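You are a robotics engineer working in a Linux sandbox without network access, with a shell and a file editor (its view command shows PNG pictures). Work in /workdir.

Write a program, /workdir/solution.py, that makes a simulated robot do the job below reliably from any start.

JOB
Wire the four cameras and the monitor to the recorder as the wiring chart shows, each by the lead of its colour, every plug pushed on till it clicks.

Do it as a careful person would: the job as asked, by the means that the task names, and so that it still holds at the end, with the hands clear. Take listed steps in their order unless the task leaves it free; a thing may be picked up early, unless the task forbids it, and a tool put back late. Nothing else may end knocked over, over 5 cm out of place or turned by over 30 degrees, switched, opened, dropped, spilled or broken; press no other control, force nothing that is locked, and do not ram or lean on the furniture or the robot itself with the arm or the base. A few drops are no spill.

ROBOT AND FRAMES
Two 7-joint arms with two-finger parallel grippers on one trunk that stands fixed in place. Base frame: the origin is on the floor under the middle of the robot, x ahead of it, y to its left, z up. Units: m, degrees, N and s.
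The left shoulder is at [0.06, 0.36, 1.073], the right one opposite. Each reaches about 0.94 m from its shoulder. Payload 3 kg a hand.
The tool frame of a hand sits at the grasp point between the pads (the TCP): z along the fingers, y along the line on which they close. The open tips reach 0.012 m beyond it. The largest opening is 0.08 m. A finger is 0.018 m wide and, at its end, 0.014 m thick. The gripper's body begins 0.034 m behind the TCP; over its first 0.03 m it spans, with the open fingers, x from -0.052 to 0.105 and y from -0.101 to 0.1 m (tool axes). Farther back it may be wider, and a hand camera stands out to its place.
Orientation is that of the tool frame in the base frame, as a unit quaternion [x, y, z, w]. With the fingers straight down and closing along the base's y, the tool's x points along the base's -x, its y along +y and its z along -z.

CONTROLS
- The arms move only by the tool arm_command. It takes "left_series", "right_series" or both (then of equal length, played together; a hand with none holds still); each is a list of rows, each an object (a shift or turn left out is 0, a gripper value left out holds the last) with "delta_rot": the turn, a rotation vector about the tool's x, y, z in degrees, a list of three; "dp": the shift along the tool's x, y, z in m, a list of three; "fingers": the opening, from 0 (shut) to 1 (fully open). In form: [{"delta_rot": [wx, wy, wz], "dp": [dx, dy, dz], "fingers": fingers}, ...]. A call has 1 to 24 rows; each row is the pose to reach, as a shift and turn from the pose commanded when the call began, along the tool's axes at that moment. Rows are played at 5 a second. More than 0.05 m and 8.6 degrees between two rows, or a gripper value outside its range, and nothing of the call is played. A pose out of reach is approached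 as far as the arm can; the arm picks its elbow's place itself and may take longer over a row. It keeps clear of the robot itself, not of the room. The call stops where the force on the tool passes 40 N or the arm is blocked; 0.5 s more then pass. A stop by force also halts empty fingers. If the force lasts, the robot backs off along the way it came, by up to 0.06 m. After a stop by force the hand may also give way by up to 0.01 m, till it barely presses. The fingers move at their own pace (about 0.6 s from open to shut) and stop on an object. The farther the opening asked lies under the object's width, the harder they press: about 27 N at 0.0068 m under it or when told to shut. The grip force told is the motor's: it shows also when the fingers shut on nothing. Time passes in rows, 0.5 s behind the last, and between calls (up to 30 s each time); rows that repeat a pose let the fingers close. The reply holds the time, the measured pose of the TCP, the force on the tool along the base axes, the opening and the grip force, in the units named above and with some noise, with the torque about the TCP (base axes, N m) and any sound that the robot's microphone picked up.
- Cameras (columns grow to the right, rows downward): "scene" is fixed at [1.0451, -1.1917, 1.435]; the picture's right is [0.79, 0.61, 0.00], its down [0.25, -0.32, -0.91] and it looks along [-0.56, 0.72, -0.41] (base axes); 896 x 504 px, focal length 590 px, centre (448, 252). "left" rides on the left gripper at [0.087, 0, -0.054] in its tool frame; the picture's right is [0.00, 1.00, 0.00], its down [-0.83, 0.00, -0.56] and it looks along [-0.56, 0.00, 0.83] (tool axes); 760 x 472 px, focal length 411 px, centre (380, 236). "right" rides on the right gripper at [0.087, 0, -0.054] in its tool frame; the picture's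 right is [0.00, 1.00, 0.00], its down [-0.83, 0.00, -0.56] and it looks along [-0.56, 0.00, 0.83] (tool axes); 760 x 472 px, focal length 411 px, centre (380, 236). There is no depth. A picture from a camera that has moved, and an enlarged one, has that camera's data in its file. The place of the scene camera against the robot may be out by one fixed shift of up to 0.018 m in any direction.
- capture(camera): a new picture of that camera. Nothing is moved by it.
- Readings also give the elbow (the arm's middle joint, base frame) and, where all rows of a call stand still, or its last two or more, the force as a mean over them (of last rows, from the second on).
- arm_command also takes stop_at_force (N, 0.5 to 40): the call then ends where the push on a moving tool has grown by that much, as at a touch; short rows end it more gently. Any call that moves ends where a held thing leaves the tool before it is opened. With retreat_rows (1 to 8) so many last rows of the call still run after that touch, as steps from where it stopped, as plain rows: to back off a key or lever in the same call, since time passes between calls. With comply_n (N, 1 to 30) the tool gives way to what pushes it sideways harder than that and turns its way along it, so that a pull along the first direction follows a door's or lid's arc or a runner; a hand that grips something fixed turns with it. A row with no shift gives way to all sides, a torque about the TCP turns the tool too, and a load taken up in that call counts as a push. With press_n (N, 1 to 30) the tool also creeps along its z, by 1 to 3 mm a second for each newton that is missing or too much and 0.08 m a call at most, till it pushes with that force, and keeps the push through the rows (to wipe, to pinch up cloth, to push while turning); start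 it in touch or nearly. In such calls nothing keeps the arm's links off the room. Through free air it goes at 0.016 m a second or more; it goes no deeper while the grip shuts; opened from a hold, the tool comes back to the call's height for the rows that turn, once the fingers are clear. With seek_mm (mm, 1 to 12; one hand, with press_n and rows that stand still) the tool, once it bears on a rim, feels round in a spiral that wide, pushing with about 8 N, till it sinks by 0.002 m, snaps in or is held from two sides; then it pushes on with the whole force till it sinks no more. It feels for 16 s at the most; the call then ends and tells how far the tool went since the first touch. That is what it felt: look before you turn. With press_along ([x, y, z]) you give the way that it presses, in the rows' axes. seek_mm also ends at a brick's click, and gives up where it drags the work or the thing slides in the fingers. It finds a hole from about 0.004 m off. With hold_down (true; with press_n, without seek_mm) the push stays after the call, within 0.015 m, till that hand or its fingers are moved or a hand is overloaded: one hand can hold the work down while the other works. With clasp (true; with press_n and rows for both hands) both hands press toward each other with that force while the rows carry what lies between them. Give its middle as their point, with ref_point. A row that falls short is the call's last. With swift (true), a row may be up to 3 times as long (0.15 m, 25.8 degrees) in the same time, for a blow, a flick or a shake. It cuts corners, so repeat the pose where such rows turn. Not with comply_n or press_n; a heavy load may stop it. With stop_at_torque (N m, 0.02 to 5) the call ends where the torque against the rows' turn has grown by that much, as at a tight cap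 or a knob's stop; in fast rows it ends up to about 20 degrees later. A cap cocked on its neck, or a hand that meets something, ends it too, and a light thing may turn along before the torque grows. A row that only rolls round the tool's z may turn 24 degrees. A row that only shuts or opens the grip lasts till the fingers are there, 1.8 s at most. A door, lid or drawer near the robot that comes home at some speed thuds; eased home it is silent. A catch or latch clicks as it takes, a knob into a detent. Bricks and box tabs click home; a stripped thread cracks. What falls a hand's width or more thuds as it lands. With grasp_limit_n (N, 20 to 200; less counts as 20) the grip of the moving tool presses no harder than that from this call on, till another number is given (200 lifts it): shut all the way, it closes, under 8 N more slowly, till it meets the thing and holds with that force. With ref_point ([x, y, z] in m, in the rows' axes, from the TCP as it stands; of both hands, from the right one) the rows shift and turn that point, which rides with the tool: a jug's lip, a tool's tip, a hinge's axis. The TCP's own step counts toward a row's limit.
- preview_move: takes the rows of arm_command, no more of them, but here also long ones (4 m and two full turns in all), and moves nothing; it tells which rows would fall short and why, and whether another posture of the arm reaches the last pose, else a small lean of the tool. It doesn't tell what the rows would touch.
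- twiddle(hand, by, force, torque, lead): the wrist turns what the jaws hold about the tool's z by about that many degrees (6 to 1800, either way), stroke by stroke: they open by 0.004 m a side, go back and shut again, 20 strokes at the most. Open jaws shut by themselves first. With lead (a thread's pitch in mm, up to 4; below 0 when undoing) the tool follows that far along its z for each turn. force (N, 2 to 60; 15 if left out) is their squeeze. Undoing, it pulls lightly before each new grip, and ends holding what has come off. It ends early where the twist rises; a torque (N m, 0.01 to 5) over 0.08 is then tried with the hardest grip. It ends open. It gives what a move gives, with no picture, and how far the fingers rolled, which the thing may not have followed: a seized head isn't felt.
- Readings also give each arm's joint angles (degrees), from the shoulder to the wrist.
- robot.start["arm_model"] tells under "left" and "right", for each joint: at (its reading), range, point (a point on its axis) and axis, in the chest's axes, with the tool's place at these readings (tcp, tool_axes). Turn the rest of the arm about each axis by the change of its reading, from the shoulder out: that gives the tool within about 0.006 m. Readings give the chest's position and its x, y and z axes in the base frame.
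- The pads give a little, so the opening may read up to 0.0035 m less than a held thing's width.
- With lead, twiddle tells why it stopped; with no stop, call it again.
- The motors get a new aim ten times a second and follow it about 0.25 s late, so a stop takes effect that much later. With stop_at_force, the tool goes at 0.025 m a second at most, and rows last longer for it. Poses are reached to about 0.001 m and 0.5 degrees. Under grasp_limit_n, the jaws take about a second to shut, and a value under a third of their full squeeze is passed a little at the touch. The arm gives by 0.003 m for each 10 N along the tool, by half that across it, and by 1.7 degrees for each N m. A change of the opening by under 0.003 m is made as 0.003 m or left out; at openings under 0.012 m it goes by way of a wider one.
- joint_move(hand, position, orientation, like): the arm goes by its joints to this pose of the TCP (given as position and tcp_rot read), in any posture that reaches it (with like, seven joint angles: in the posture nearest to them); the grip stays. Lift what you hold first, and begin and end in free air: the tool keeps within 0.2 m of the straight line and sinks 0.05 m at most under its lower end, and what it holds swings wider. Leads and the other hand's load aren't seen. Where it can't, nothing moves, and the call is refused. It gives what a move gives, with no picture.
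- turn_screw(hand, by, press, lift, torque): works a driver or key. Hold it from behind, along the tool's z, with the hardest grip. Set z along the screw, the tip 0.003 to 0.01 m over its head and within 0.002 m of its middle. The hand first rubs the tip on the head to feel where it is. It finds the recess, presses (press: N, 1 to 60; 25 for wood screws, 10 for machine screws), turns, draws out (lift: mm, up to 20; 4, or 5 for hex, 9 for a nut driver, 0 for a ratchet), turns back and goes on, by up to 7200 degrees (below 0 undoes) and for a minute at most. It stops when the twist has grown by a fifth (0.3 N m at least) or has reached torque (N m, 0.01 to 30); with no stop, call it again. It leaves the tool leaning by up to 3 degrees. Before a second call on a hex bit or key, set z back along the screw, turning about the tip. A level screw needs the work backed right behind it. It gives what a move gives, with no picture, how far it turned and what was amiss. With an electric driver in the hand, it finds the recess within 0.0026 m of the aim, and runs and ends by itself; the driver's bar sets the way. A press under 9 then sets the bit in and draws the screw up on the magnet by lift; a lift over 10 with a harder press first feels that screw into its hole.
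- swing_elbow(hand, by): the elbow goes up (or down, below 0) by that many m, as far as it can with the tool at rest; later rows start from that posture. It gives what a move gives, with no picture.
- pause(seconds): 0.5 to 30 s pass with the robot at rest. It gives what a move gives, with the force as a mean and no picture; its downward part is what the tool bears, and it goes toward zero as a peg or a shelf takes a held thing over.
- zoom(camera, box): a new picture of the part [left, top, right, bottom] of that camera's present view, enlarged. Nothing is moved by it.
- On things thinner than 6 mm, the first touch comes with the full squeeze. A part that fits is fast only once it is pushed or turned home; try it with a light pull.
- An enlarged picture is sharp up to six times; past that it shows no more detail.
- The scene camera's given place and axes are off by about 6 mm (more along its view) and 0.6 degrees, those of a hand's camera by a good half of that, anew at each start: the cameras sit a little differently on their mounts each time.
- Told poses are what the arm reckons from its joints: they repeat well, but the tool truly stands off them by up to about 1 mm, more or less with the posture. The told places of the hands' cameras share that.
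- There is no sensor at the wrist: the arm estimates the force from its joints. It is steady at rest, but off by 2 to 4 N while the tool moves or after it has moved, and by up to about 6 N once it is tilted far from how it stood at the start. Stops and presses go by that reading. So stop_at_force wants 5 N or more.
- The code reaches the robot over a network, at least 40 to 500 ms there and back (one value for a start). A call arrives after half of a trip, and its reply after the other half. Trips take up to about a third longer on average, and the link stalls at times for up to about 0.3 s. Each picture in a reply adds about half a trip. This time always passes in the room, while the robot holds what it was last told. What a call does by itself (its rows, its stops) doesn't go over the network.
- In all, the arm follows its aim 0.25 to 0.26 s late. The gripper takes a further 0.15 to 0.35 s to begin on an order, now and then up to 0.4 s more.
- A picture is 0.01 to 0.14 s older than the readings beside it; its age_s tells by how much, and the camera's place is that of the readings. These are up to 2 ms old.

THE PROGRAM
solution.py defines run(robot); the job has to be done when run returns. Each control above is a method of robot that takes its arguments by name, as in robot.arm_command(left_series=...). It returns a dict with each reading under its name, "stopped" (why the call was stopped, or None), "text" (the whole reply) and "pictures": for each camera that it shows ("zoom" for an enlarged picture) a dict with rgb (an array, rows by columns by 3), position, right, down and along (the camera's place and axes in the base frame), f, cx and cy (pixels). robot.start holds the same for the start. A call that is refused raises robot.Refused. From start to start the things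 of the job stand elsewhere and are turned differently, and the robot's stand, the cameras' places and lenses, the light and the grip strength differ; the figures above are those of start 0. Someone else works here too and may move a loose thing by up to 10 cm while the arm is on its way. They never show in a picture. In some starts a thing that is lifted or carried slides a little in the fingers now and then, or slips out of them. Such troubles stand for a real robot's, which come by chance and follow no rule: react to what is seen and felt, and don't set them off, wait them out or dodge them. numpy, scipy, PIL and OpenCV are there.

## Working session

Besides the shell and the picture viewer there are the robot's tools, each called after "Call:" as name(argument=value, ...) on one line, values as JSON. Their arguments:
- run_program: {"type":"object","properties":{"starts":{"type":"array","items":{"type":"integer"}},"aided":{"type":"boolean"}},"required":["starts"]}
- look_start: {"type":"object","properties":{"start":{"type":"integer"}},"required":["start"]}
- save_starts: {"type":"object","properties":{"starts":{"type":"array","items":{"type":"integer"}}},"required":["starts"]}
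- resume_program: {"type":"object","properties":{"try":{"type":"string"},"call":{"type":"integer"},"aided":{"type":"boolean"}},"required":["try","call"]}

Start 0 reads:
time: 0.0
left_position: [0.6101, 0.1826, 1.0792]
left_tcp_rot: [0.0, 1.0, 0.0, 0.0]
left_contact_force: [0.0, 0.0, 0.0]
left_torque: [0.0, 0.0, 0.0]
left_gripper_width: 0.0799
left_grip_force: 0.0
left_joint angles: [12.0, 4.8, 6.0, 111.3, -0.6, 63.9, 18.2]
left_elbow: [0.1638, 0.329, 1.3811]
right_position: [0.4835, -0.2896, 1.0685]
right_tcp_rot: [0.0, 1.0, 0.0, 0.0]
right_contact_force: [0.0, 0.0, 0.0]
right_torque: [0.0, 0.0, 0.0]
right_gripper_width: 0.0799
right_grip_force: 0.1
right_joint angles: [4.5, -20.3, 4.6, 140.5, 1.8, 59.7, 8.0]
right_elbow: [0.027, -0.356, 1.398]
chest position: [-0.0001, -0.0001, 1.073]
chest axes: [[1.0, 0.0, 0.0], [0.0, 1.0, 0.0], [0.0, 0.0, 1.0]]
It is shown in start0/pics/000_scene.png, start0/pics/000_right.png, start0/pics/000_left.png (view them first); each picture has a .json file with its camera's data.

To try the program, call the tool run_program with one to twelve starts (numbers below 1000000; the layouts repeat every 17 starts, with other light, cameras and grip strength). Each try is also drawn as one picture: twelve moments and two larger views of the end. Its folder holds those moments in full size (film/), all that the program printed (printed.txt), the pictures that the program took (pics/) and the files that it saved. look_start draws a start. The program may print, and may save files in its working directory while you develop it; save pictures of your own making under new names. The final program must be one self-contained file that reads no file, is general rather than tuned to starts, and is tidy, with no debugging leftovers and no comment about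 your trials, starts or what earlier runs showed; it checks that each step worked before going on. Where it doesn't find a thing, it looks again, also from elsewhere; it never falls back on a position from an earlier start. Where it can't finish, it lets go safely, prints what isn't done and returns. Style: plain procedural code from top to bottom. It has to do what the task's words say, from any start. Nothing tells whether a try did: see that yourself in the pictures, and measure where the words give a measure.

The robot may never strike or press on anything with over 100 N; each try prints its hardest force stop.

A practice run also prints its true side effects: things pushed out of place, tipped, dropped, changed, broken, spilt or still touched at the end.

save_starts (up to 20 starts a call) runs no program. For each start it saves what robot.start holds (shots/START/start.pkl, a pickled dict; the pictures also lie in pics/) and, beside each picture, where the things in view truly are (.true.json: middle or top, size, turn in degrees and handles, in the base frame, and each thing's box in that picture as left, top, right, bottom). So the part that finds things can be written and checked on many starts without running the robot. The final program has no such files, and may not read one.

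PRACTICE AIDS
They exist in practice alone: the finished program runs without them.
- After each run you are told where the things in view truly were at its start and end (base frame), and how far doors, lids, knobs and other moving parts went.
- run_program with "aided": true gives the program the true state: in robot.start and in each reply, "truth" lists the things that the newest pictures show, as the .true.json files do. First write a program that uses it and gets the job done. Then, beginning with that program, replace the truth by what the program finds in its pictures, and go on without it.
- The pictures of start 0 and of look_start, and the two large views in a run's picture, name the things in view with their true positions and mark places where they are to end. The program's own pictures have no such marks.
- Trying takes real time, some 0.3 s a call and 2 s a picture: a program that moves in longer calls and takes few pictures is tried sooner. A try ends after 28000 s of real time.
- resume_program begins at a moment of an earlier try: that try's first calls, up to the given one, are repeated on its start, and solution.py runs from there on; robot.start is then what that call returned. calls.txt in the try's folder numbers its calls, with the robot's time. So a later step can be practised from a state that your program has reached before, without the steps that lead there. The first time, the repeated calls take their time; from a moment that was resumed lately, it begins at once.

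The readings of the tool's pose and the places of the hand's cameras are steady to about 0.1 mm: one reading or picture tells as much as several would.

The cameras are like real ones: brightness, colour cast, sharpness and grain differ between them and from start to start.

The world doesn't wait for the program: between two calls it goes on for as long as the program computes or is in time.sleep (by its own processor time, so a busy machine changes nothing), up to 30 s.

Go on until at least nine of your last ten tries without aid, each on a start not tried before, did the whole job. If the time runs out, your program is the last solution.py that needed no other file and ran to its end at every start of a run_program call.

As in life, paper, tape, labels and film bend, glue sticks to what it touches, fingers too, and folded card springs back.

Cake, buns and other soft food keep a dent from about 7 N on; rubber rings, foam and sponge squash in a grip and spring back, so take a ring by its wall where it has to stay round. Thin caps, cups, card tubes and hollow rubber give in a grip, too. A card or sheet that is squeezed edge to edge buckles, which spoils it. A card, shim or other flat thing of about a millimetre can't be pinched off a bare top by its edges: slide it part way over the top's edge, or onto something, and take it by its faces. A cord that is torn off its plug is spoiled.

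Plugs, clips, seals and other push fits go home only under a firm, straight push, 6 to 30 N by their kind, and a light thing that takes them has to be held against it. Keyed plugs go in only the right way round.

```bash
cd /workdir; ls -laR . | head -50; cat start0/pics/*.json; nproc; free -g; python3 -c "import cv2, scipy, numpy; print(cv2.__version__, scipy.__version__, numpy.__version__)"
```

```text
.:
total 16
drwxr-xr-x  4 agent agent 4096 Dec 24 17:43 .
drwxr-xr-x 22 root  root  4096 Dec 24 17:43 ..
drwxr-xr-x  2 agent agent 4096 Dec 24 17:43 pics
drwxr-xr-x  3 agent agent 4096 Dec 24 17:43 start0

./pics:
total 8
drwxr-xr-x 2 agent agent 4096 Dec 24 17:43 .
drwxr-xr-x 4 agent agent 4096 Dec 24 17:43 ..

./start0:
total 12
drwxr-xr-x 3 agent agent 4096 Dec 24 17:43 .
drwxr-xr-x 4 agent agent 4096 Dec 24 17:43 ..
drwxr-xr-x 2 agent agent 4096 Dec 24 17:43 pics

./start0/pics:
total 1784
drwxr-xr-x 2 agent agent   4096 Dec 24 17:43 .
drwxr-xr-x 3 agent agent   4096 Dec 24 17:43 ..
-rw-r--r-- 1 agent agent    192 Jan  1  1970 000_left.json
-rw-r--r-- 1 agent agent 579748 Jan  1  1970 000_left.png
-rw-r--r-- 1 agent agent    193 Jan  1  1970 000_right.json
-rw-r--r-- 1 agent agent 532311 Jan  1  1970 000_right.png
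-rw-r--r-- 1 agent agent    197 Jan  1  1970 000_scene.json
-rw-r--r-- 1 agent agent 690489 Jan  1  1970 000_scene.png
{"position": [0.5231, 0.183, 1.1322], "right": [-0.0011, 1.0, 0.0002], "down": [0.827, 0.0008, 0.5622], "along": [0.5622, 0.0008, -0.827], "f": 410.6, "cx": 380.0, "cy": 236.0, "age_s": 0.088}{"position": [0.3968, -0.2891, 1.1218], "right": [-0.0008, 1.0, 0.0], "down": [0.8272, 0.0007, 0.5619], "along": [0.5619, 0.0004, -0.8272], "f": 410.6, "cx": 380.0, "cy": 236.0, "age_s": 0.111}{"position": [1.0451, -1.1917, 1.435], "right": [0.7914, 0.6112, 0.0], "down": [0.2497, -0.3233, -0.9127], "along": [-0.5579, 0.7224, -0.4085], "f": 589.9, "cx": 448.0, "cy": 252.0, "age_s": 0.101}2
               total        used        free      shared  buff/cache   available
Mem:               3           0           3           0           0           3
Swap:              0           0           0
4.12.0 1.16.1 2.3.5
```

View /workdir/start0/pics/000_scene.png

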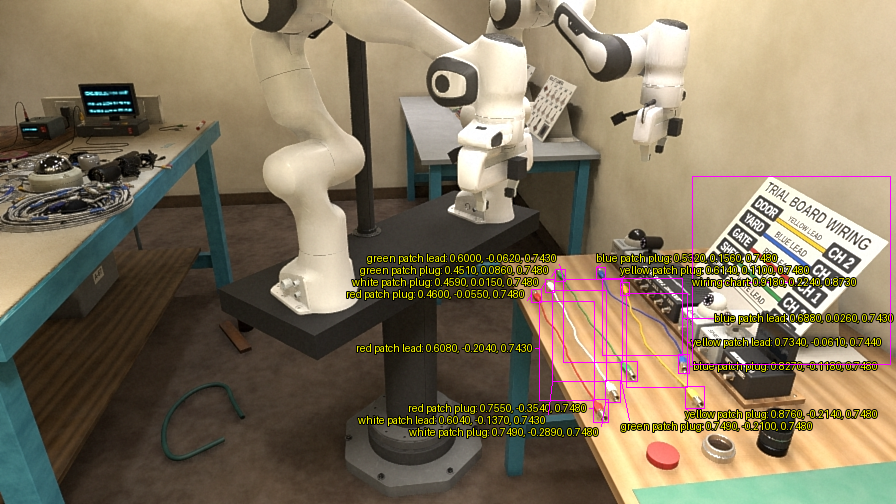

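View /workdir/start0/pics/000_right.png

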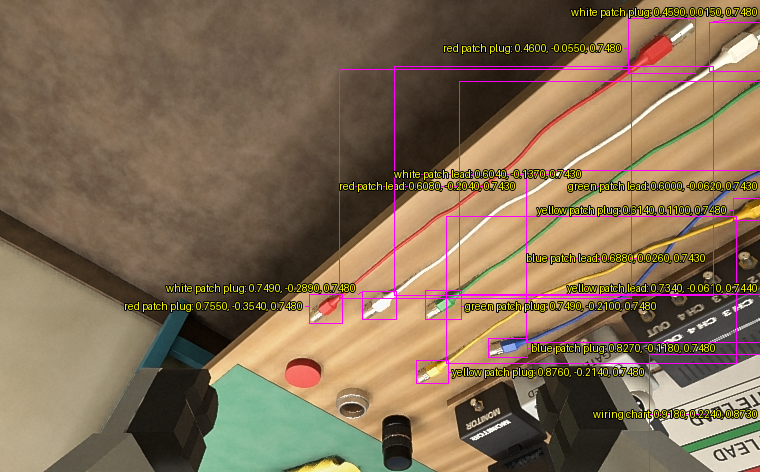

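View /workdir/start0/pics/000_left.png

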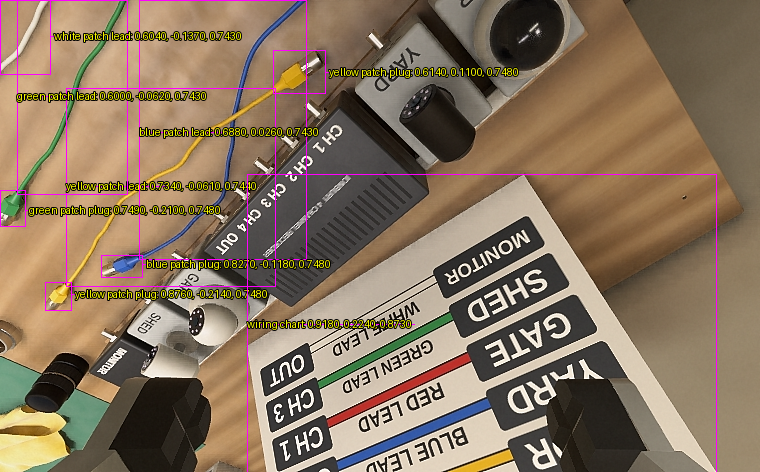

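Call:
save_starts(starts=[0,1,2,3,4,5,6,7,8,9,10,11,12,13,14,15,16])

```text
shots/0: start.pkl, pics/000_scene.true.json, pics/000_right.true.json, pics/000_left.true.json
shots/1: start.pkl, pics/000_scene.true.json, pics/000_right.true.json, pics/000_left.true.json
shots/2: start.pkl, pics/000_scene.true.json, pics/000_right.true.json, pics/000_left.true.json
shots/3: start.pkl, pics/000_scene.true.json, pics/000_right.true.json, pics/000_left.true.json
shots/4: start.pkl, pics/000_scene.true.json, pics/000_right.true.json, pics/000_left.true.json
shots/5: start.pkl, pics/000_scene.true.json, pics/000_right.true.json, pics/000_left.true.json
shots/6: start.pkl, pics/000_scene.true.json, pics/000_right.true.json, pics/000_left.true.json
shots/7: start.pkl, pics/000_scene.true.json, pics/000_right.true.json, pics/000_left.true.json
shots/8: start.pkl, pics/000_scene.true.json, pics/000_right.true.json, pics/000_left.true.json
shots/9: start.pkl, pics/000_scene.true.json, pics/000_right.true.json, pics/000_left.true.json
shots/10: start.pkl, pics/000_scene.true.json, pics/000_right.true.json, pics/000_left.true.json
shots/11: start.pkl, pics/000_scene.true.json, pics/000_right.true.json, pics/000_left.true.json
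shots/12: start.pkl, pics/000_scene.true.json, pics/000_right.true.json, pics/000_left.true.json
shots/13: start.pkl, pics/000_scene.true.json, pics/000_right.true.json, pics/000_left.true.json
shots/14: start.pkl, pics/000_scene.true.json, pics/000_right.true.json, pics/000_left.true.json
shots/15: start.pkl, pics/000_scene.true.json, pics/000_right.true.json, pics/000_left.true.json
shots/16: start.pkl, pics/000_scene.true.json, pics/000_right.true.json, pics/000_left.true.json
```

```bash
cd /workdir; ls -la shots/0 shots/0/pics; cat shots/0/pics/000_scene.true.json; echo; cat shots/0/pics/000_left.true.json; python3 -c "
import pickle
d=pickle.load(open('shots/0/start.pkl','rb'))
for k,v in d.items():
    if k=='pictures':
        for kk,vv in v.items(): print(kk,{a:(b.shape if hasattr(b,'shape') and len(b.shape)>1 else b) for a,b in vv.items()})
    else: print(k,repr(v))
"
```

```text
shots/0:
total 3444
drwxr-xr-x  3 agent agent    4096 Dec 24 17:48 .
drwxr-xr-x 19 agent agent    4096 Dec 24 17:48 ..
drwxr-xr-x  2 agent agent    4096 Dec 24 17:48 pics
-rw-r--r--  1 agent agent 3511735 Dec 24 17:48 start.pkl

shots/0/pics:
total 1804
drwxr-xr-x 2 agent agent   4096 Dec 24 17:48 .
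drwxr-xr-x 3 agent agent   4096 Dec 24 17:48 ..
-rw-r--r-- 1 agent agent    192 Jan  1  1970 000_left.json
-rw-r--r-- 1 agent agent 576213 Jan  1  1970 000_left.png
-rw-r--r-- 1 agent agent   2815 Jan  1  1970 000_left.true.json
-rw-r--r-- 1 agent agent    193 Jan  1  1970 000_right.json
-rw-r--r-- 1 agent agent 535723 Jan  1  1970 000_right.png
-rw-r--r-- 1 agent agent   2973 Jan  1  1970 000_right.true.json
-rw-r--r-- 1 agent agent    197 Jan  1  1970 000_scene.json
-rw-r--r-- 1 agent agent 698844 Jan  1  1970 000_scene.png
-rw-r--r-- 1 agent agent   3038 Jan  1  1970 000_scene.true.json
{"time_s": 0.0, "things": [{"name": "yellow patch lead", "centre": [0.734, -0.061, 0.744], "corners": [[0.859, -0.197, 0.748], [0.859, -0.197, 0.748], [0.627, 0.089, 0.748], [0.627, 0.089, 0.748]], "top_z": 0.749, "box": [626, 293, 687, 387]}, {"name": "yellow patch plug", "centre": [0.614, 0.11, 0.748], "size": [0.015, 0.017, 0.05], "yaw": -125.0, "tilt": 89, "foot_top_z": [0.74, 0.756], "box": [620, 282, 629, 295]}, {"name": "yellow patch plug", "centre": [0.876, -0.214, 0.748], "size": [0.015, 0.017, 0.05], "yaw": 31.0, "tilt": 90, "foot_top_z": [0.74, 0.755], "box": [685, 386, 704, 408]}, {"name": "blue patch lead", "centre": [0.688, 0.026, 0.743], "corners": [[0.546, 0.136, 0.748], [0.817, -0.095, 0.748], [0.817, -0.095, 0.748], [0.546, 0.136, 0.748]], "top_z": 0.748, "box": [602, 278, 682, 355]}, {"name": "blue patch plug", "centre": [0.532, 0.156, 0.748], "size": [0.015, 0.017, 0.05], "yaw": 17.0, "tilt": 90, "foot_top_z": [0.74, 0.755], "box": [596, 267, 605, 279]}, {"name": "blue patch plug", "centre": [0.827, -0.118, 0.748], "size": [0.015, 0.017, 0.05], "yaw": 5.0, "tilt": 90, "foot_top_z": [0.74, 0.755], "box": [678, 354, 689, 373]}, {"name": "red patch lead", "centre": [0.608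, -0.204, 0.743], "corners": [[0.478, -0.073, 0.748], [0.737, -0.337, 0.748], [0.737, -0.337, 0.748], [0.478, -0.073, 0.748]], "top_z": 0.748, "box": [539, 301, 594, 400]}, {"name": "red patch plug", "centre": [0.46, -0.055, 0.748], "size": [0.015, 0.017, 0.05], "yaw": 35.0, "tilt": 90, "foot_top_z": [0.74, 0.755], "box": [531, 289, 541, 302]}, {"name": "red patch plug", "centre": [0.755, -0.354, 0.748], "size": [0.015, 0.017, 0.05], "yaw": 35.0, "tilt": 90, "foot_top_z": [0.74, 0.755], "box": [593, 399, 608, 422]}, {"name": "green patch lead", "centre": [0.6, -0.062, 0.743], "corners": [[0.469, 0.069, 0.748], [0.731, -0.192, 0.748], [0.731, -0.192, 0.748], [0.469, 0.069, 0.748]], "top_z": 0.748, "box": [563, 279, 622, 362]}, {"name": "green patch plug", "centre": [0.451, 0.086, 0.748], "size": [0.015, 0.017, 0.05], "yaw": 38.0, "tilt": 90, "foot_top_z": [0.74, 0.755], "box": [555, 269, 565, 281]}, {"name": "green patch plug", "centre": [0.749, -0.21, 0.748], "size": [0.015, 0.017, 0.05], "yaw": 38.0, "tilt": 90, "foot_top_z": [0.74, 0.755], "box": [621, 361, 637, 381]}, {"name": "white patch lead", "centre": [0.604, -0.137, 0.743], "corners": [[0.732, -0.271, 0.748], [0.732, -0.271, 0.748], [0.476, -0.003, 0.748], [0.476, -0.003, 0.748]], "top_z": 0.748, "box": [552, 290, 606, 381]}, {"name": "white patch plug", "centre": [0.459, 0.015, 0.748], "size": [0.015, 0.017, 0.05], "yaw": 36.0, "tilt": 90, "foot_top_z": [0.74, 0.755], "box": [545, 279, 554, 292]}, {"name": "white patch plug", "centre": [0.749, -0.289, 0.748], "size": [0.015, 0.017, 0.05], "yaw": 36.0, "tilt": 90, "foot_top_z": [0.74, 0.755], "box": [605, 380, 620, 402]}, {"name": "wiring chart", "centre": [0.918, 0.224, 0.873], "size": [0.42, 0.193, 0.265], "yaw": -52.0, "tilt": 0, "foot_top_z": [0.74, 1.005],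 "box": [692, 176, 890, 364]}]}
{"time_s": 0.0, "things": [{"name": "yellow patch lead", "centre": [0.734, -0.061, 0.744], "corners": [[0.859, -0.197, 0.748], [0.859, -0.197, 0.748], [0.627, 0.089, 0.748], [0.627, 0.089, 0.748]], "top_z": 0.749, "box": [66, 88, 275, 286]}, {"name": "yellow patch plug", "centre": [0.614, 0.11, 0.748], "size": [0.015, 0.017, 0.05], "yaw": -125.0, "tilt": 89, "foot_top_z": [0.74, 0.756], "box": [273, 50, 325, 93]}, {"name": "yellow patch plug", "centre": [0.876, -0.214, 0.748], "size": [0.015, 0.017, 0.05], "yaw": 31.0, "tilt": 90, "foot_top_z": [0.74, 0.755], "box": [45, 282, 71, 310]}, {"name": "blue patch lead", "centre": [0.688, 0.026, 0.743], "corners": [[0.546, 0.136, 0.748], [0.817, -0.095, 0.748], [0.817, -0.095, 0.748], [0.546, 0.136, 0.748]], "top_z": 0.748, "box": [139, 0, 306, 259]}, {"name": "blue patch plug", "centre": [0.532, 0.156, 0.748], "size": [0.015, 0.017, 0.05], "yaw": 17.0, "tilt": 90, "foot_top_z": [0.74, 0.755]}, {"name": "blue patch plug", "centre": [0.827, -0.118, 0.748], "size": [0.015, 0.017, 0.05], "yaw": 5.0, "tilt": 90, "foot_top_z": [0.74, 0.755], "box": [101, 255, 142, 277]}, {"name": "red patch lead", "centre": [0.608, -0.204, 0.743], "corners": [[0.478, -0.073, 0.748], [0.737, -0.337, 0.748], [0.737, -0.337, 0.748], [0.478, -0.073, 0.748]], "top_z": 0.748}, {"name": "red patch plug", "centre": [0.46, -0.055, 0.748], "size": [0.015, 0.017, 0.05], "yaw": 35.0, "tilt": 90, "foot_top_z": [0.74, 0.755]}, {"name": "red patch plug", "centre": [0.755, -0.354, 0.748], "size": [0.015, 0.017, 0.05], "yaw": 35.0, "tilt": 90, "foot_top_z": [0.74, 0.755]}, {"name": "green patch lead", "centre": [0.6, -0.062, 0.743], "corners": [[0.469, 0.069, 0.748], [0.731, -0.192, 0.748], [0.731, -0.192, 0.748], [0.469, 0.069, 0.748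]], "top_z": 0.748, "box": [17, 0, 127, 194]}, {"name": "green patch plug", "centre": [0.451, 0.086, 0.748], "size": [0.015, 0.017, 0.05], "yaw": 38.0, "tilt": 90, "foot_top_z": [0.74, 0.755]}, {"name": "green patch plug", "centre": [0.749, -0.21, 0.748], "size": [0.015, 0.017, 0.05], "yaw": 38.0, "tilt": 90, "foot_top_z": [0.74, 0.755], "box": [0, 190, 25, 226]}, {"name": "white patch lead", "centre": [0.604, -0.137, 0.743], "corners": [[0.732, -0.271, 0.748], [0.732, -0.271, 0.748], [0.476, -0.003, 0.748], [0.476, -0.003, 0.748]], "top_z": 0.748, "box": [0, 0, 50, 74]}, {"name": "white patch plug", "centre": [0.459, 0.015, 0.748], "size": [0.015, 0.017, 0.05], "yaw": 36.0, "tilt": 90, "foot_top_z": [0.74, 0.755]}, {"name": "white patch plug", "centre": [0.749, -0.289, 0.748], "size": [0.015, 0.017, 0.05], "yaw": 36.0, "tilt": 90, "foot_top_z": [0.74, 0.755]}, {"name": "wiring chart", "centre": [0.918, 0.224, 0.873], "size": [0.42, 0.193, 0.265], "yaw": -52.0, "tilt": 0, "foot_top_z": [0.74, 1.005], "box": [247, 174, 716, 472]}]}stopped None
text 'time: 0.0\nleft_position: [0.6101, 0.1826, 1.0792]\nleft_tcp_rot: [0.0, 1.0, 0.0, 0.0]\nleft_contact_force: [0.0, 0.0, 0.0]\nleft_torque: [0.0, 0.0, 0.0]\nleft_gripper_width: 0.0799\nleft_grip_force: 0.0\nleft_joint angles: [12.0, 4.8, 6.0, 111.3, -0.6, 63.9, 18.2]\nleft_elbow: [0.1638, 0.329, 1.3811]\nright_position: [0.4835, -0.2896, 1.0685]\nright_tcp_rot: [0.0, 1.0, 0.0, 0.0]\nright_contact_force: [0.0, 0.0, 0.0]\nright_torque: [0.0, 0.0, 0.0]\nright_gripper_width: 0.0799\nright_grip_force: 0.1\nright_joint angles: [4.5, -20.3, 4.6, 140.5, 1.8, 59.7, 8.0]\nright_elbow: [0.027, -0.356, 1.398]\nchest position: [-0.0001, -0.0001, 1.073]\nchest axes: [[1.0, 0.0, 0.0], [0.0, 1.0, 0.0], [0.0, 0.0, 1.0]]'
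time 0.0
left_position [0.6101, 0.1826, 1.0792]
left_tcp_rot [0.0, 1.0, 0.0, 0.0]
left_contact_force [0.0, 0.0, 0.0]
left_torque [0.0, 0.0, 0.0]
left_gripper_width 0.0799
left_grip_force 0.0
left_joint angles [12.0, 4.8, 6.0, 111.3, -0.6, 63.9, 18.2]
left_elbow [0.1638, 0.329, 1.3811]
right_position [0.4835, -0.2896, 1.0685]
right_tcp_rot [0.0, 1.0, 0.0, 0.0]
right_contact_force [0.0, 0.0, 0.0]
right_torque [0.0, 0.0, 0.0]
right_gripper_width 0.0799
right_grip_force 0.1
right_joint angles [4.5, -20.3, 4.6, 140.5, 1.8, 59.7, 8.0]
right_elbow [0.027, -0.356, 1.398]
chest position [-0.0001, -0.0001, 1.073]
chest axes [[1.0, 0.0, 0.0], [0.0, 1.0, 0.0], [0.0, 0.0, 1.0]]
scene {'position': array([ 1.0451, -1.1917,  1.435 ]), 'right': array([0.7914, 0.6112, 0.    ]), 'down': array([ 0.2497, -0.3233, -0.9127]), 'along': array([-0.5579,  0.7224, -0.4085]), 'f': 589.9, 'cx': 448.0, 'cy': 252.0, 'age_s': 0.101, 'rgb': (504, 896, 3)}
right {'position': array([ 0.3968, -0.2891,  1.1218]), 'right': array([-8.e-04,  1.e+00,  0.e+00]), 'down': array([8.272e-01, 7.000e-04, 5.619e-01]), 'along': array([ 5.619e-01,  4.000e-04, -8.272e-01]), 'f': 410.6, 'cx': 380.0, 'cy': 236.0, 'age_s': 0.111, 'rgb': (472, 760, 3)}
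left {'position': array([0.5231, 0.183 , 1.1322]), 'right': array([-1.1e-03,  1.0e+00,  2.0e-04]), 'down': array([8.270e-01, 8.000e-04, 5.622e-01]), 'along': array([ 5.622e-01,  8.000e-04, -8.270e-01]), 'f': 410.6, 'cx': 380.0, 'cy': 236.0, 'age_s': 0.088, 'rgb': (472, 760, 3)}
arm_model {'left': {'at': [12.03, 4.84, 5.99, 111.26, -0.57, 63.91, 18.23], 'range': [[-164.0, 164.0], [-99.0, 99.0], [-164.0, 164.0], [6.0, 174.0], [-164.0, 164.0], [-33.0, 179.0], [-209.0, 119.0]], 'point': [[0.06, 0.36, 0.0], [0.06, 0.36, 0.0], [0.0861, 0.3544, 0.3149], [0.1642, 0.329, 0.308], [0.5265, 0.2104, 0.2133], [0.5265, 0.2104, 0.2133], [0.6101, 0.1829, 0.1063]], 'axis': [[0.0, 0.0, -1.0], [0.2084, 0.978, 0.0], [-0.0825, 0.0176, -0.9964], [0.3089, 0.951, -0.0088], [-0.8531, 0.2812, 0.4395], [0.3131, 0.9497, 0.0001], [-0.0002, 0.0, 1.0]], 'slides': [False, False, False, False, False, False, False], 'tcp': [0.6101, 0.1829, 0.0063], 'tool_axes': [[-1.0, 0.0002, -0.0002], [0.0002, 1.0, 0.0], [0.0002, 0.0, -1.0]]}, 'right': {'at': [4.52, -20.29, 4.63, 140.52, 1.84, 59.71, 7.97], 'range': [[-164.0, 164.0], [-99.0, 99.0], [-164.0, 164.0], [6.0, 174.0], [-164.0, 164.0], [-33.0, 179.0], [-209.0, 119.0]], 'point': [[0.06, -0.36, 0.0], [0.06, -0.36, 0.0], [-0.0492, -0.3686, 0.2964], [0.0271, -0.3559, 0.3249], [0.3964, -0.3018, 0.2025], [0.3964, -0.3018, 0.2025], [0.4836, -0.2897, 0.0955]], 'axis': [[0.0, 0.0, 1.0], [-0.0788, 0.9969, 0.0], [-0.3456, -0.0273, 0.938], [-0.1539, 0.9877, -0.028], [0.8554, 0.119, -0.5042], [-0.138, 0.9904, -0.0003], [0.0003, -0.0002, -1.0]], 'slides': [False, False, False, False, False, False, False], 'tcp': [0.4836, -0.2897, -0.0045], 'tool_axes': [[-1.0, 0.0006, -0.0003], [0.0006, 1.0, -0.0002], [0.0003, -0.0002, -1.0]]}}
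```

```bash
cd /workdir; mkdir -p tmp; cat > tmp/mont.py <<'E'
import pickle, numpy as np, cv2
for g,ss in enumerate([range(0,4),range(4,8),range(8,12),range(12,16),[16]]):
    rows=[]
    for s in ss:
        d=pickle.load(open(f'shots/{s}/start.pkl','rb'))
        ims=[d['pictures'][c]['rgb'] for c in ['scene','right','left']]
        ims=[cv2.resize(i,(int(i.shape[1]*400/i.shape[0]),400),interpolation=cv2.INTER_AREA) for i in ims]
        r=np.hstack(ims).copy()
        cv2.putText(r,str(s),(5,30),0,1,(255,0,255),2)
        rows.append(r)
    cv2.imwrite(f'tmp/m{g}.png',np.vstack(rows)[:,:,::-1])
E
python3 tmp/mont.py; python3 - <<'E'
import json,pickle
for s in range(17):
    T={}
    for c in ['scene','left','right']:
        for t in json.load(open(f'/workdir/shots/{s}/pics/000_{c}.true.json'))['things']:
            T[(t['name'],tuple(t['centre']))]=t
    d=pickle.load(open(f'/workdir/shots/{s}/start.pkl','rb'))
    print(s,d['left_position'],d['right_position'],d['chest position'],d['pictures']['scene']['position'],d['pictures']['left']['f'])
    for k,t in T.items():
        if 'lead' not in k[0]: print('   ',k,t.get('yaw'),t.get('size') if 'chart' in k[0] else '')
E
```

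```text
0 [0.6101, 0.1826, 1.0792] [0.4835, -0.2896, 1.0685] [-0.0001, -0.0001, 1.073] [ 1.0451 -1.1917  1.435 ] 410.6
    ('yellow patch plug', (0.614, 0.11, 0.748)) -125.0 
    ('yellow patch plug', (0.876, -0.214, 0.748)) 31.0 
    ('blue patch plug', (0.532, 0.156, 0.748)) 17.0 
    ('blue patch plug', (0.827, -0.118, 0.748)) 5.0 
    ('red patch plug', (0.46, -0.055, 0.748)) 35.0 
    ('red patch plug', (0.755, -0.354, 0.748)) 35.0 
    ('green patch plug', (0.451, 0.086, 0.748)) 38.0 
    ('green patch plug', (0.749, -0.21, 0.748)) 38.0 
    ('white patch plug', (0.459, 0.015, 0.748)) 36.0 
    ('white patch plug', (0.749, -0.289, 0.748)) 36.0 
    ('wiring chart', (0.918, 0.224, 0.873)) -52.0 [0.42, 0.193, 0.265]
1 [0.5188, 0.1528, 1.058] [0.5808, -0.3075, 1.0938] [0.0, -0.0002, 1.0731] [ 0.9403 -1.01    1.8128] 410.6
    ('yellow patch plug', (0.701, -0.165, 0.748)) 30.0 
    ('blue patch plug', (0.601, 0.123, 0.748)) 29.0 
    ('blue patch plug', (0.891, -0.182, 0.748)) 30.0 
    ('red patch plug', (0.452, -0.017, 0.748)) 34.0 
    ('red patch plug', (0.746, -0.316, 0.748)) 35.0 
    ('green patch plug', (0.496, 0.106, 0.748)) 32.0 
    ('green patch plug', (0.77, -0.212, 0.748)) 32.0 
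    ('white patch plug', (0.437, 0.068, 0.748)) 32.0 
    ('white patch plug', (0.713, -0.249, 0.748)) 33.0 
    ('wiring chart', (0.854, 0.254, 0.873)) -43.0 [0.42, 0.193, 0.265]
2 [0.6293, 0.2089, 1.0136] [0.4678, -0.2595, 1.0444] [-0.0, 0.0, 1.0731] [ 0.9872 -1.2588  1.434 ] 410.6
    ('yellow patch plug', (0.659, 0.066, 0.748)) -90.0 
    ('yellow patch plug', (0.781, -0.321, 0.748)) 34.0 
    ('blue patch plug', (0.614, 0.09, 0.748)) 21.0 
    ('blue patch plug', (0.851, -0.256, 0.748)) 16.0 
    ('red patch plug', (0.402, -0.016, 0.748)) 36.0 
    ('red patch plug', (0.7, -0.312, 0.748)) 36.0 
    ('green patch plug', (0.508, 0.165, 0.748)) 37.0 
    ('green patch plug', (0.789, -0.145, 0.748)) 44.0 
    ('white patch plug', (0.465, 0.048, 0.748)) 17.0 
    ('white patch plug', (0.783, -0.226, 0.748)) 17.0 
    ('wiring chart', (0.868, 0.272, 0.873)) -38.0 [0.42, 0.193, 0.265]
3 [0.5196, 0.2571, 1.0929] [0.4906, -0.2726, 1.0907] [0.0001, 0.0001, 1.0729] [ 1.2038 -1.0362  1.272 ] 410.6
    ('yellow patch plug', (0.577, -0.094, 0.751)) 135.0 
    ('yellow patch plug', (0.819, -0.307, 0.748)) -151.0 
    ('blue patch plug', (0.548, 0.179, 0.748)) 62.0 
    ('blue patch plug', (0.813, -0.147, 0.748)) 59.0 
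    ('red patch plug', (0.424, 0.0, 0.748)) -101.0 
    ('red patch plug', (0.791, -0.204, 0.748)) 6.0 
    ('green patch plug', (0.408, 0.132, 0.748)) 67.0 
    ('green patch plug', (0.766, -0.066, 0.748)) -78.0 
    ('white patch plug', (0.341, 0.119, 0.748)) 34.0 
    ('white patch plug', (0.629, -0.186, 0.748)) 38.0 
4 [0.6426, 0.229, 1.0521] [0.5566, -0.2579, 1.0814] [-0.0001, -0.0001, 1.0729] [ 0.5365 -1.6231  1.4174] 410.6
    ('yellow patch plug', (0.535, -0.016, 0.748)) 87.0 
    ('yellow patch plug', (0.909, -0.208, 0.748)) 150.0 
    ('blue patch plug', (0.545, 0.139, 0.748)) -7.0 
    ('blue patch plug', (0.841, -0.158, 0.749)) 62.0 
    ('red patch plug', (0.448, -0.05, 0.748)) 38.0 
    ('red patch plug', (0.757, -0.334, 0.748)) 38.0 
    ('green patch plug', (0.615, 0.105, 0.748)) 6.0 
    ('green patch plug', (0.81, -0.264, 0.748)) 37.0 
    ('white patch plug', (0.382, 0.088, 0.748)) 35.0 
    ('white patch plug', (0.666, -0.221, 0.748)) 36.0 
    ('wiring chart', (0.844, 0.277, 0.873)) -46.0 [0.42, 0.193, 0.265]
5 [0.6393, 0.1524, 1.0414] [0.4454, -0.2669, 1.073] [-0.0, 0.0, 1.0729] [ 0.6855 -1.4602  1.6771] 410.6
    ('yellow patch plug', (0.639, 0.058, 0.748)) -148.0 
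    ('yellow patch plug', (0.868, -0.295, 0.748)) 34.0 
    ('blue patch plug', (0.539, 0.159, 0.748)) 44.0 
    ('blue patch plug', (0.814, -0.158, 0.748)) 49.0 
    ('red patch plug', (0.398, -0.005, 0.748)) 37.0 
    ('red patch plug', (0.708, -0.289, 0.748)) 38.0 
    ('green patch plug', (0.447, 0.173, 0.748)) 30.0 
    ('green patch plug', (0.71, -0.155, 0.748)) 31.0 
    ('white patch plug', (0.441, 0.111, 0.748)) 30.0 
    ('white patch plug', (0.701, -0.219, 0.748)) 30.0 
    ('wiring chart', (0.884, 0.266, 0.873)) -51.0 [0.42, 0.193, 0.265]
6 [0.5735, 0.2431, 1.0338] [0.613, -0.2537, 1.0604] [-0.0001, -0.0001, 1.0729] [ 1.1992 -0.7511  1.538 ] 410.6
    ('yellow patch plug', (0.441, 0.151, 0.748)) 31.0 
    ('yellow patch plug', (0.738, -0.146, 0.748)) 32.0 
    ('blue patch plug', (0.432, 0.304, 0.748)) 32.0 
    ('blue patch plug', (0.737, 0.015, 0.748)) 33.0 
    ('red patch plug', (0.456, 0.057, 0.748)) 31.0 
    ('red patch plug', (0.742, -0.249, 0.748)) 11.0 
    ('green patch plug', (0.363, 0.26, 0.748)) 37.0 
    ('green patch plug', (0.656, -0.041, 0.748)) 37.0 
    ('white patch plug', (0.346, 0.128, 0.748)) 29.0 
    ('white patch plug', (0.676, -0.131, 0.748)) 23.0 
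    ('red cap', (0.847, -0.291, 0.747)) 135.0 
7 [0.6076, 0.263, 1.0847] [0.4881, -0.2863, 1.045] [-0.0001, -0.0002, 1.0731] [ 0.7656 -0.9202  2.1254] 410.6
    ('yellow patch plug', (0.525, 0.002, 0.748)) 31.0 
    ('yellow patch plug', (0.818, -0.299, 0.748)) 32.0 
    ('blue patch plug', (0.537, 0.194, 0.748)) 27.0 
    ('blue patch plug', (0.815, -0.121, 0.748)) 28.0 
    ('red patch plug', (0.457, -0.02, 0.748)) 34.0 
    ('red patch plug', (0.751, -0.32, 0.748)) 35.0 
    ('green patch plug', (0.482, 0.144, 0.748)) 30.0 
    ('green patch plug', (0.74, -0.187, 0.748)) 30.0 
    ('white patch plug', (0.419, 0.089, 0.748)) 33.0 
    ('white patch plug', (0.698, -0.225, 0.748)) 33.0 
    ('wiring chart', (0.948, 0.153, 0.873)) -44.0 [0.42, 0.193, 0.265]
8 [0.4939, 0.2005, 1.0628] [0.4452, -0.2892, 1.117] [-0.0001, 0.0001, 1.0729] [ 1.1202 -1.0405  1.4413] 410.6
    ('yellow patch plug', (0.512, 0.027, 0.748)) 35.0 
    ('yellow patch plug', (0.819, -0.259, 0.748)) 36.0 
    ('blue patch plug', (0.541, 0.055, 0.748)) 36.0 
    ('blue patch plug', (0.858, -0.221, 0.748)) 36.0 
    ('red patch plug', (0.39, 0.032, 0.748)) 35.0 
    ('red patch plug', (0.689, -0.264, 0.748)) 36.0 
    ('green patch plug', (0.361, 0.114, 0.748)) 38.0 
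    ('green patch plug', (0.698, -0.138, 0.748)) 40.0 
    ('white patch plug', (0.419, 0.163, 0.748)) 46.0 
    ('white patch plug', (0.761, -0.081, 0.748)) 47.0 
9 [0.6087, 0.1878, 1.0301] [0.5821, -0.2841, 1.0101] [0.0001, 0.0001, 1.073] [ 1.0632 -1.1148  1.5982] 410.6
    ('yellow patch plug', (0.597, 0.072, 0.748)) 41.0 
    ('yellow patch plug', (0.814, -0.279, 0.748)) 25.0 
    ('blue patch plug', (0.515, 0.163, 0.748)) 7.0 
    ('blue patch plug', (0.824, -0.121, 0.748)) 18.0 
    ('red patch plug', (0.496, -0.058, 0.748)) 31.0 
    ('red patch plug', (0.769, -0.377, 0.748)) 31.0 
    ('green patch plug', (0.501, 0.078, 0.748)) 27.0 
    ('green patch plug', (0.821, -0.193, 0.748)) 12.0 
    ('white patch plug', (0.376, 0.114, 0.748)) 35.0 
    ('white patch plug', (0.665, -0.191, 0.748)) 36.0 
    ('wiring chart', (0.956, 0.183, 0.873)) -40.0 [0.42, 0.193, 0.265]
10 [0.5888, 0.1743, 1.0626] [0.4721, -0.2238, 1.0166] [-0.0002, 0.0, 1.073] [ 0.6766 -1.5717  1.3565] 410.6
    ('yellow patch plug', (0.549, 0.151, 0.748)) 31.0 
    ('yellow patch plug', (0.843, -0.149, 0.748)) 32.0 
    ('blue patch plug', (0.551, 0.052, 0.748)) -104.0 
    ('blue patch plug', (0.863, -0.229, 0.748)) 25.0 
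    ('red patch plug', (0.476, -0.059, 0.748)) 33.0 
    ('red patch plug', (0.758, -0.37, 0.748)) 33.0 
    ('green patch plug', (0.406, 0.149, 0.748)) 68.0 
    ('green patch plug', (0.747, -0.097, 0.748)) 76.0 
    ('white patch plug', (0.391, 0.044, 0.748)) 38.0 
    ('white patch plug', (0.691, -0.249, 0.748)) 39.0 
11 [0.649, 0.2509, 1.1119] [0.4643, -0.2506, 1.0277] [-0.0, -0.0001, 1.073] [ 0.6261 -1.5142  1.4872] 410.6
    ('yellow patch plug', (0.6, 0.099, 0.748)) 52.0 
    ('yellow patch plug', (0.798, -0.263, 0.748)) 9.0 
    ('blue patch plug', (0.519, 0.191, 0.748)) 15.0 
    ('blue patch plug', (0.825, -0.096, 0.748)) 28.0 
    ('red patch plug', (0.385, 0.012, 0.748)) 35.0 
    ('red patch plug', (0.678, -0.289, 0.748)) 35.0 
    ('green patch plug', (0.515, 0.128, 0.748)) 30.0 
    ('green patch plug', (0.811, -0.169, 0.748)) 38.0 
    ('white patch plug', (0.43, 0.071, 0.748)) 37.0 
    ('white patch plug', (0.722, -0.231, 0.748)) 37.0 
    ('wiring chart', (0.959, 0.207, 0.873)) -46.0 [0.42, 0.193, 0.265]
12 [0.6141, 0.2095, 1.0839] [0.4764, -0.2292, 1.1042] [-0.0001, -0.0, 1.073] [ 1.026  -1.1892  1.2966] 410.6
    ('yellow patch plug', (0.475, 0.035, 0.748)) 35.0 
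    ('yellow patch plug', (0.785, -0.249, 0.748)) 36.0 
    ('blue patch plug', (0.407, 0.208, 0.748)) 40.0 
    ('blue patch plug', (0.746, -0.041, 0.748)) 41.0 
    ('red patch plug', (0.373, 0.025, 0.748)) 36.0 
    ('red patch plug', (0.675, -0.266, 0.748)) 36.0 
    ('green patch plug', (0.393, 0.164, 0.748)) 38.0 
    ('green patch plug', (0.696, -0.127, 0.748)) 38.0 
    ('white patch plug', (0.318, 0.139, 0.748)) 36.0 
    ('white patch plug', (0.613, -0.16, 0.748)) 36.0 
    ('wiring chart', (0.926, 0.238, 0.873)) -45.0 [0.42, 0.193, 0.265]
13 [0.5905, 0.2386, 1.057] [0.44, -0.2846, 1.0635] [-0.0, 0.0001, 1.073] [ 1.0956 -1.0038  1.6143] 410.6
    ('yellow patch plug', (0.484, 0.016, 0.748)) 35.0 
    ('yellow patch plug', (0.79, -0.271, 0.748)) 36.0 
    ('blue patch plug', (0.584, 0.052, 0.748)) 22.0 
    ('blue patch plug', (0.919, -0.2, 0.748)) 30.0 
    ('red patch plug', (0.376, 0.012, 0.748)) 37.0 
    ('red patch plug', (0.68, -0.278, 0.748)) 37.0 
    ('green patch plug', (0.488, 0.13, 0.748)) 23.0 
    ('green patch plug', (0.753, -0.189, 0.748)) 18.0 
    ('white patch plug', (0.451, 0.088, 0.748)) 36.0 
    ('white patch plug', (0.8, -0.142, 0.748)) 51.0 
    ('wiring chart', (0.882, 0.226, 0.873)) -44.0 [0.42, 0.193, 0.265]
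14 [0.5342, 0.2418, 1.0896] [0.6199, -0.1542, 1.0299] [-0.0001, 0.0001, 1.0732] [ 0.9933 -1.1412  1.2234] 410.6
    ('yellow patch plug', (0.453, 0.133, 0.748)) 31.0 
    ('yellow patch plug', (0.743, -0.17, 0.748)) 32.0 
    ('blue patch plug', (0.448, 0.282, 0.748)) 1.0 
    ('blue patch plug', (0.77, 0.014, 0.748)) 7.0 
    ('red patch plug', (0.405, 0.072, 0.748)) 36.0 
    ('red patch plug', (0.708, -0.218, 0.748)) 36.0 
    ('green patch plug', (0.559, 0.243, 0.748)) -17.0 
    ('green patch plug', (0.803, -0.096, 0.748)) 7.0 
    ('white patch plug', (0.318, 0.151, 0.748)) 42.0 
    ('white patch plug', (0.645, -0.113, 0.748)) 43.0 
    ('red cap', (0.847, -0.291, 0.747)) 135.0 
15 [0.5398, 0.1941, 1.0364] [0.5216, -0.287, 1.0137] [-0.0002, -0.0001, 1.0731] [ 1.0015 -1.105   1.652 ] 410.6
    ('yellow patch plug', (0.486, 0.023, 0.748)) 35.0 
    ('yellow patch plug', (0.789, -0.269, 0.748)) 35.0 
    ('blue patch plug', (0.619, 0.096, 0.748)) -2.0 
    ('blue patch plug', (0.845, -0.248, 0.748)) 28.0 
    ('red patch plug', (0.401, -0.016, 0.748)) 37.0 
    ('red patch plug', (0.7, -0.31, 0.748)) 37.0 
    ('green patch plug', (0.462, 0.159, 0.748)) 29.0 
    ('green patch plug', (0.73, -0.164, 0.748)) 35.0 
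    ('white patch plug', (0.357, 0.084, 0.748)) 41.0 
    ('white patch plug', (0.667, -0.199, 0.748)) 41.0 
    ('wiring chart', (0.917, 0.232, 0.873)) -47.0 [0.42, 0.193, 0.265]
16 [0.5032, 0.1666, 1.0875] [0.5868, -0.3671, 1.0822] [-0.0, -0.0, 1.0729] [ 1.2775 -0.8904  1.2119] 410.6
    ('yellow patch plug', (0.484, 0.026, 0.748)) 28.0 
    ('yellow patch plug', (0.761, -0.29, 0.748)) 29.0 
    ('blue patch plug', (0.566, 0.077, 0.748)) 36.0 
    ('blue patch plug', (0.884, -0.197, 0.748)) 37.0 
    ('red patch plug', (0.397, 0.002, 0.748)) 35.0 
    ('red patch plug', (0.695, -0.295, 0.748)) 35.0 
    ('green patch plug', (0.536, 0.036, 0.748)) 35.0 
    ('green patch plug', (0.826, -0.269, 0.748)) 35.0 
    ('white patch plug', (0.411, 0.093, 0.748)) 32.0 
    ('white patch plug', (0.687, -0.224, 0.748)) 33.0 
    ('red cap', (0.882, -0.397, 0.747)) 135.0 
```

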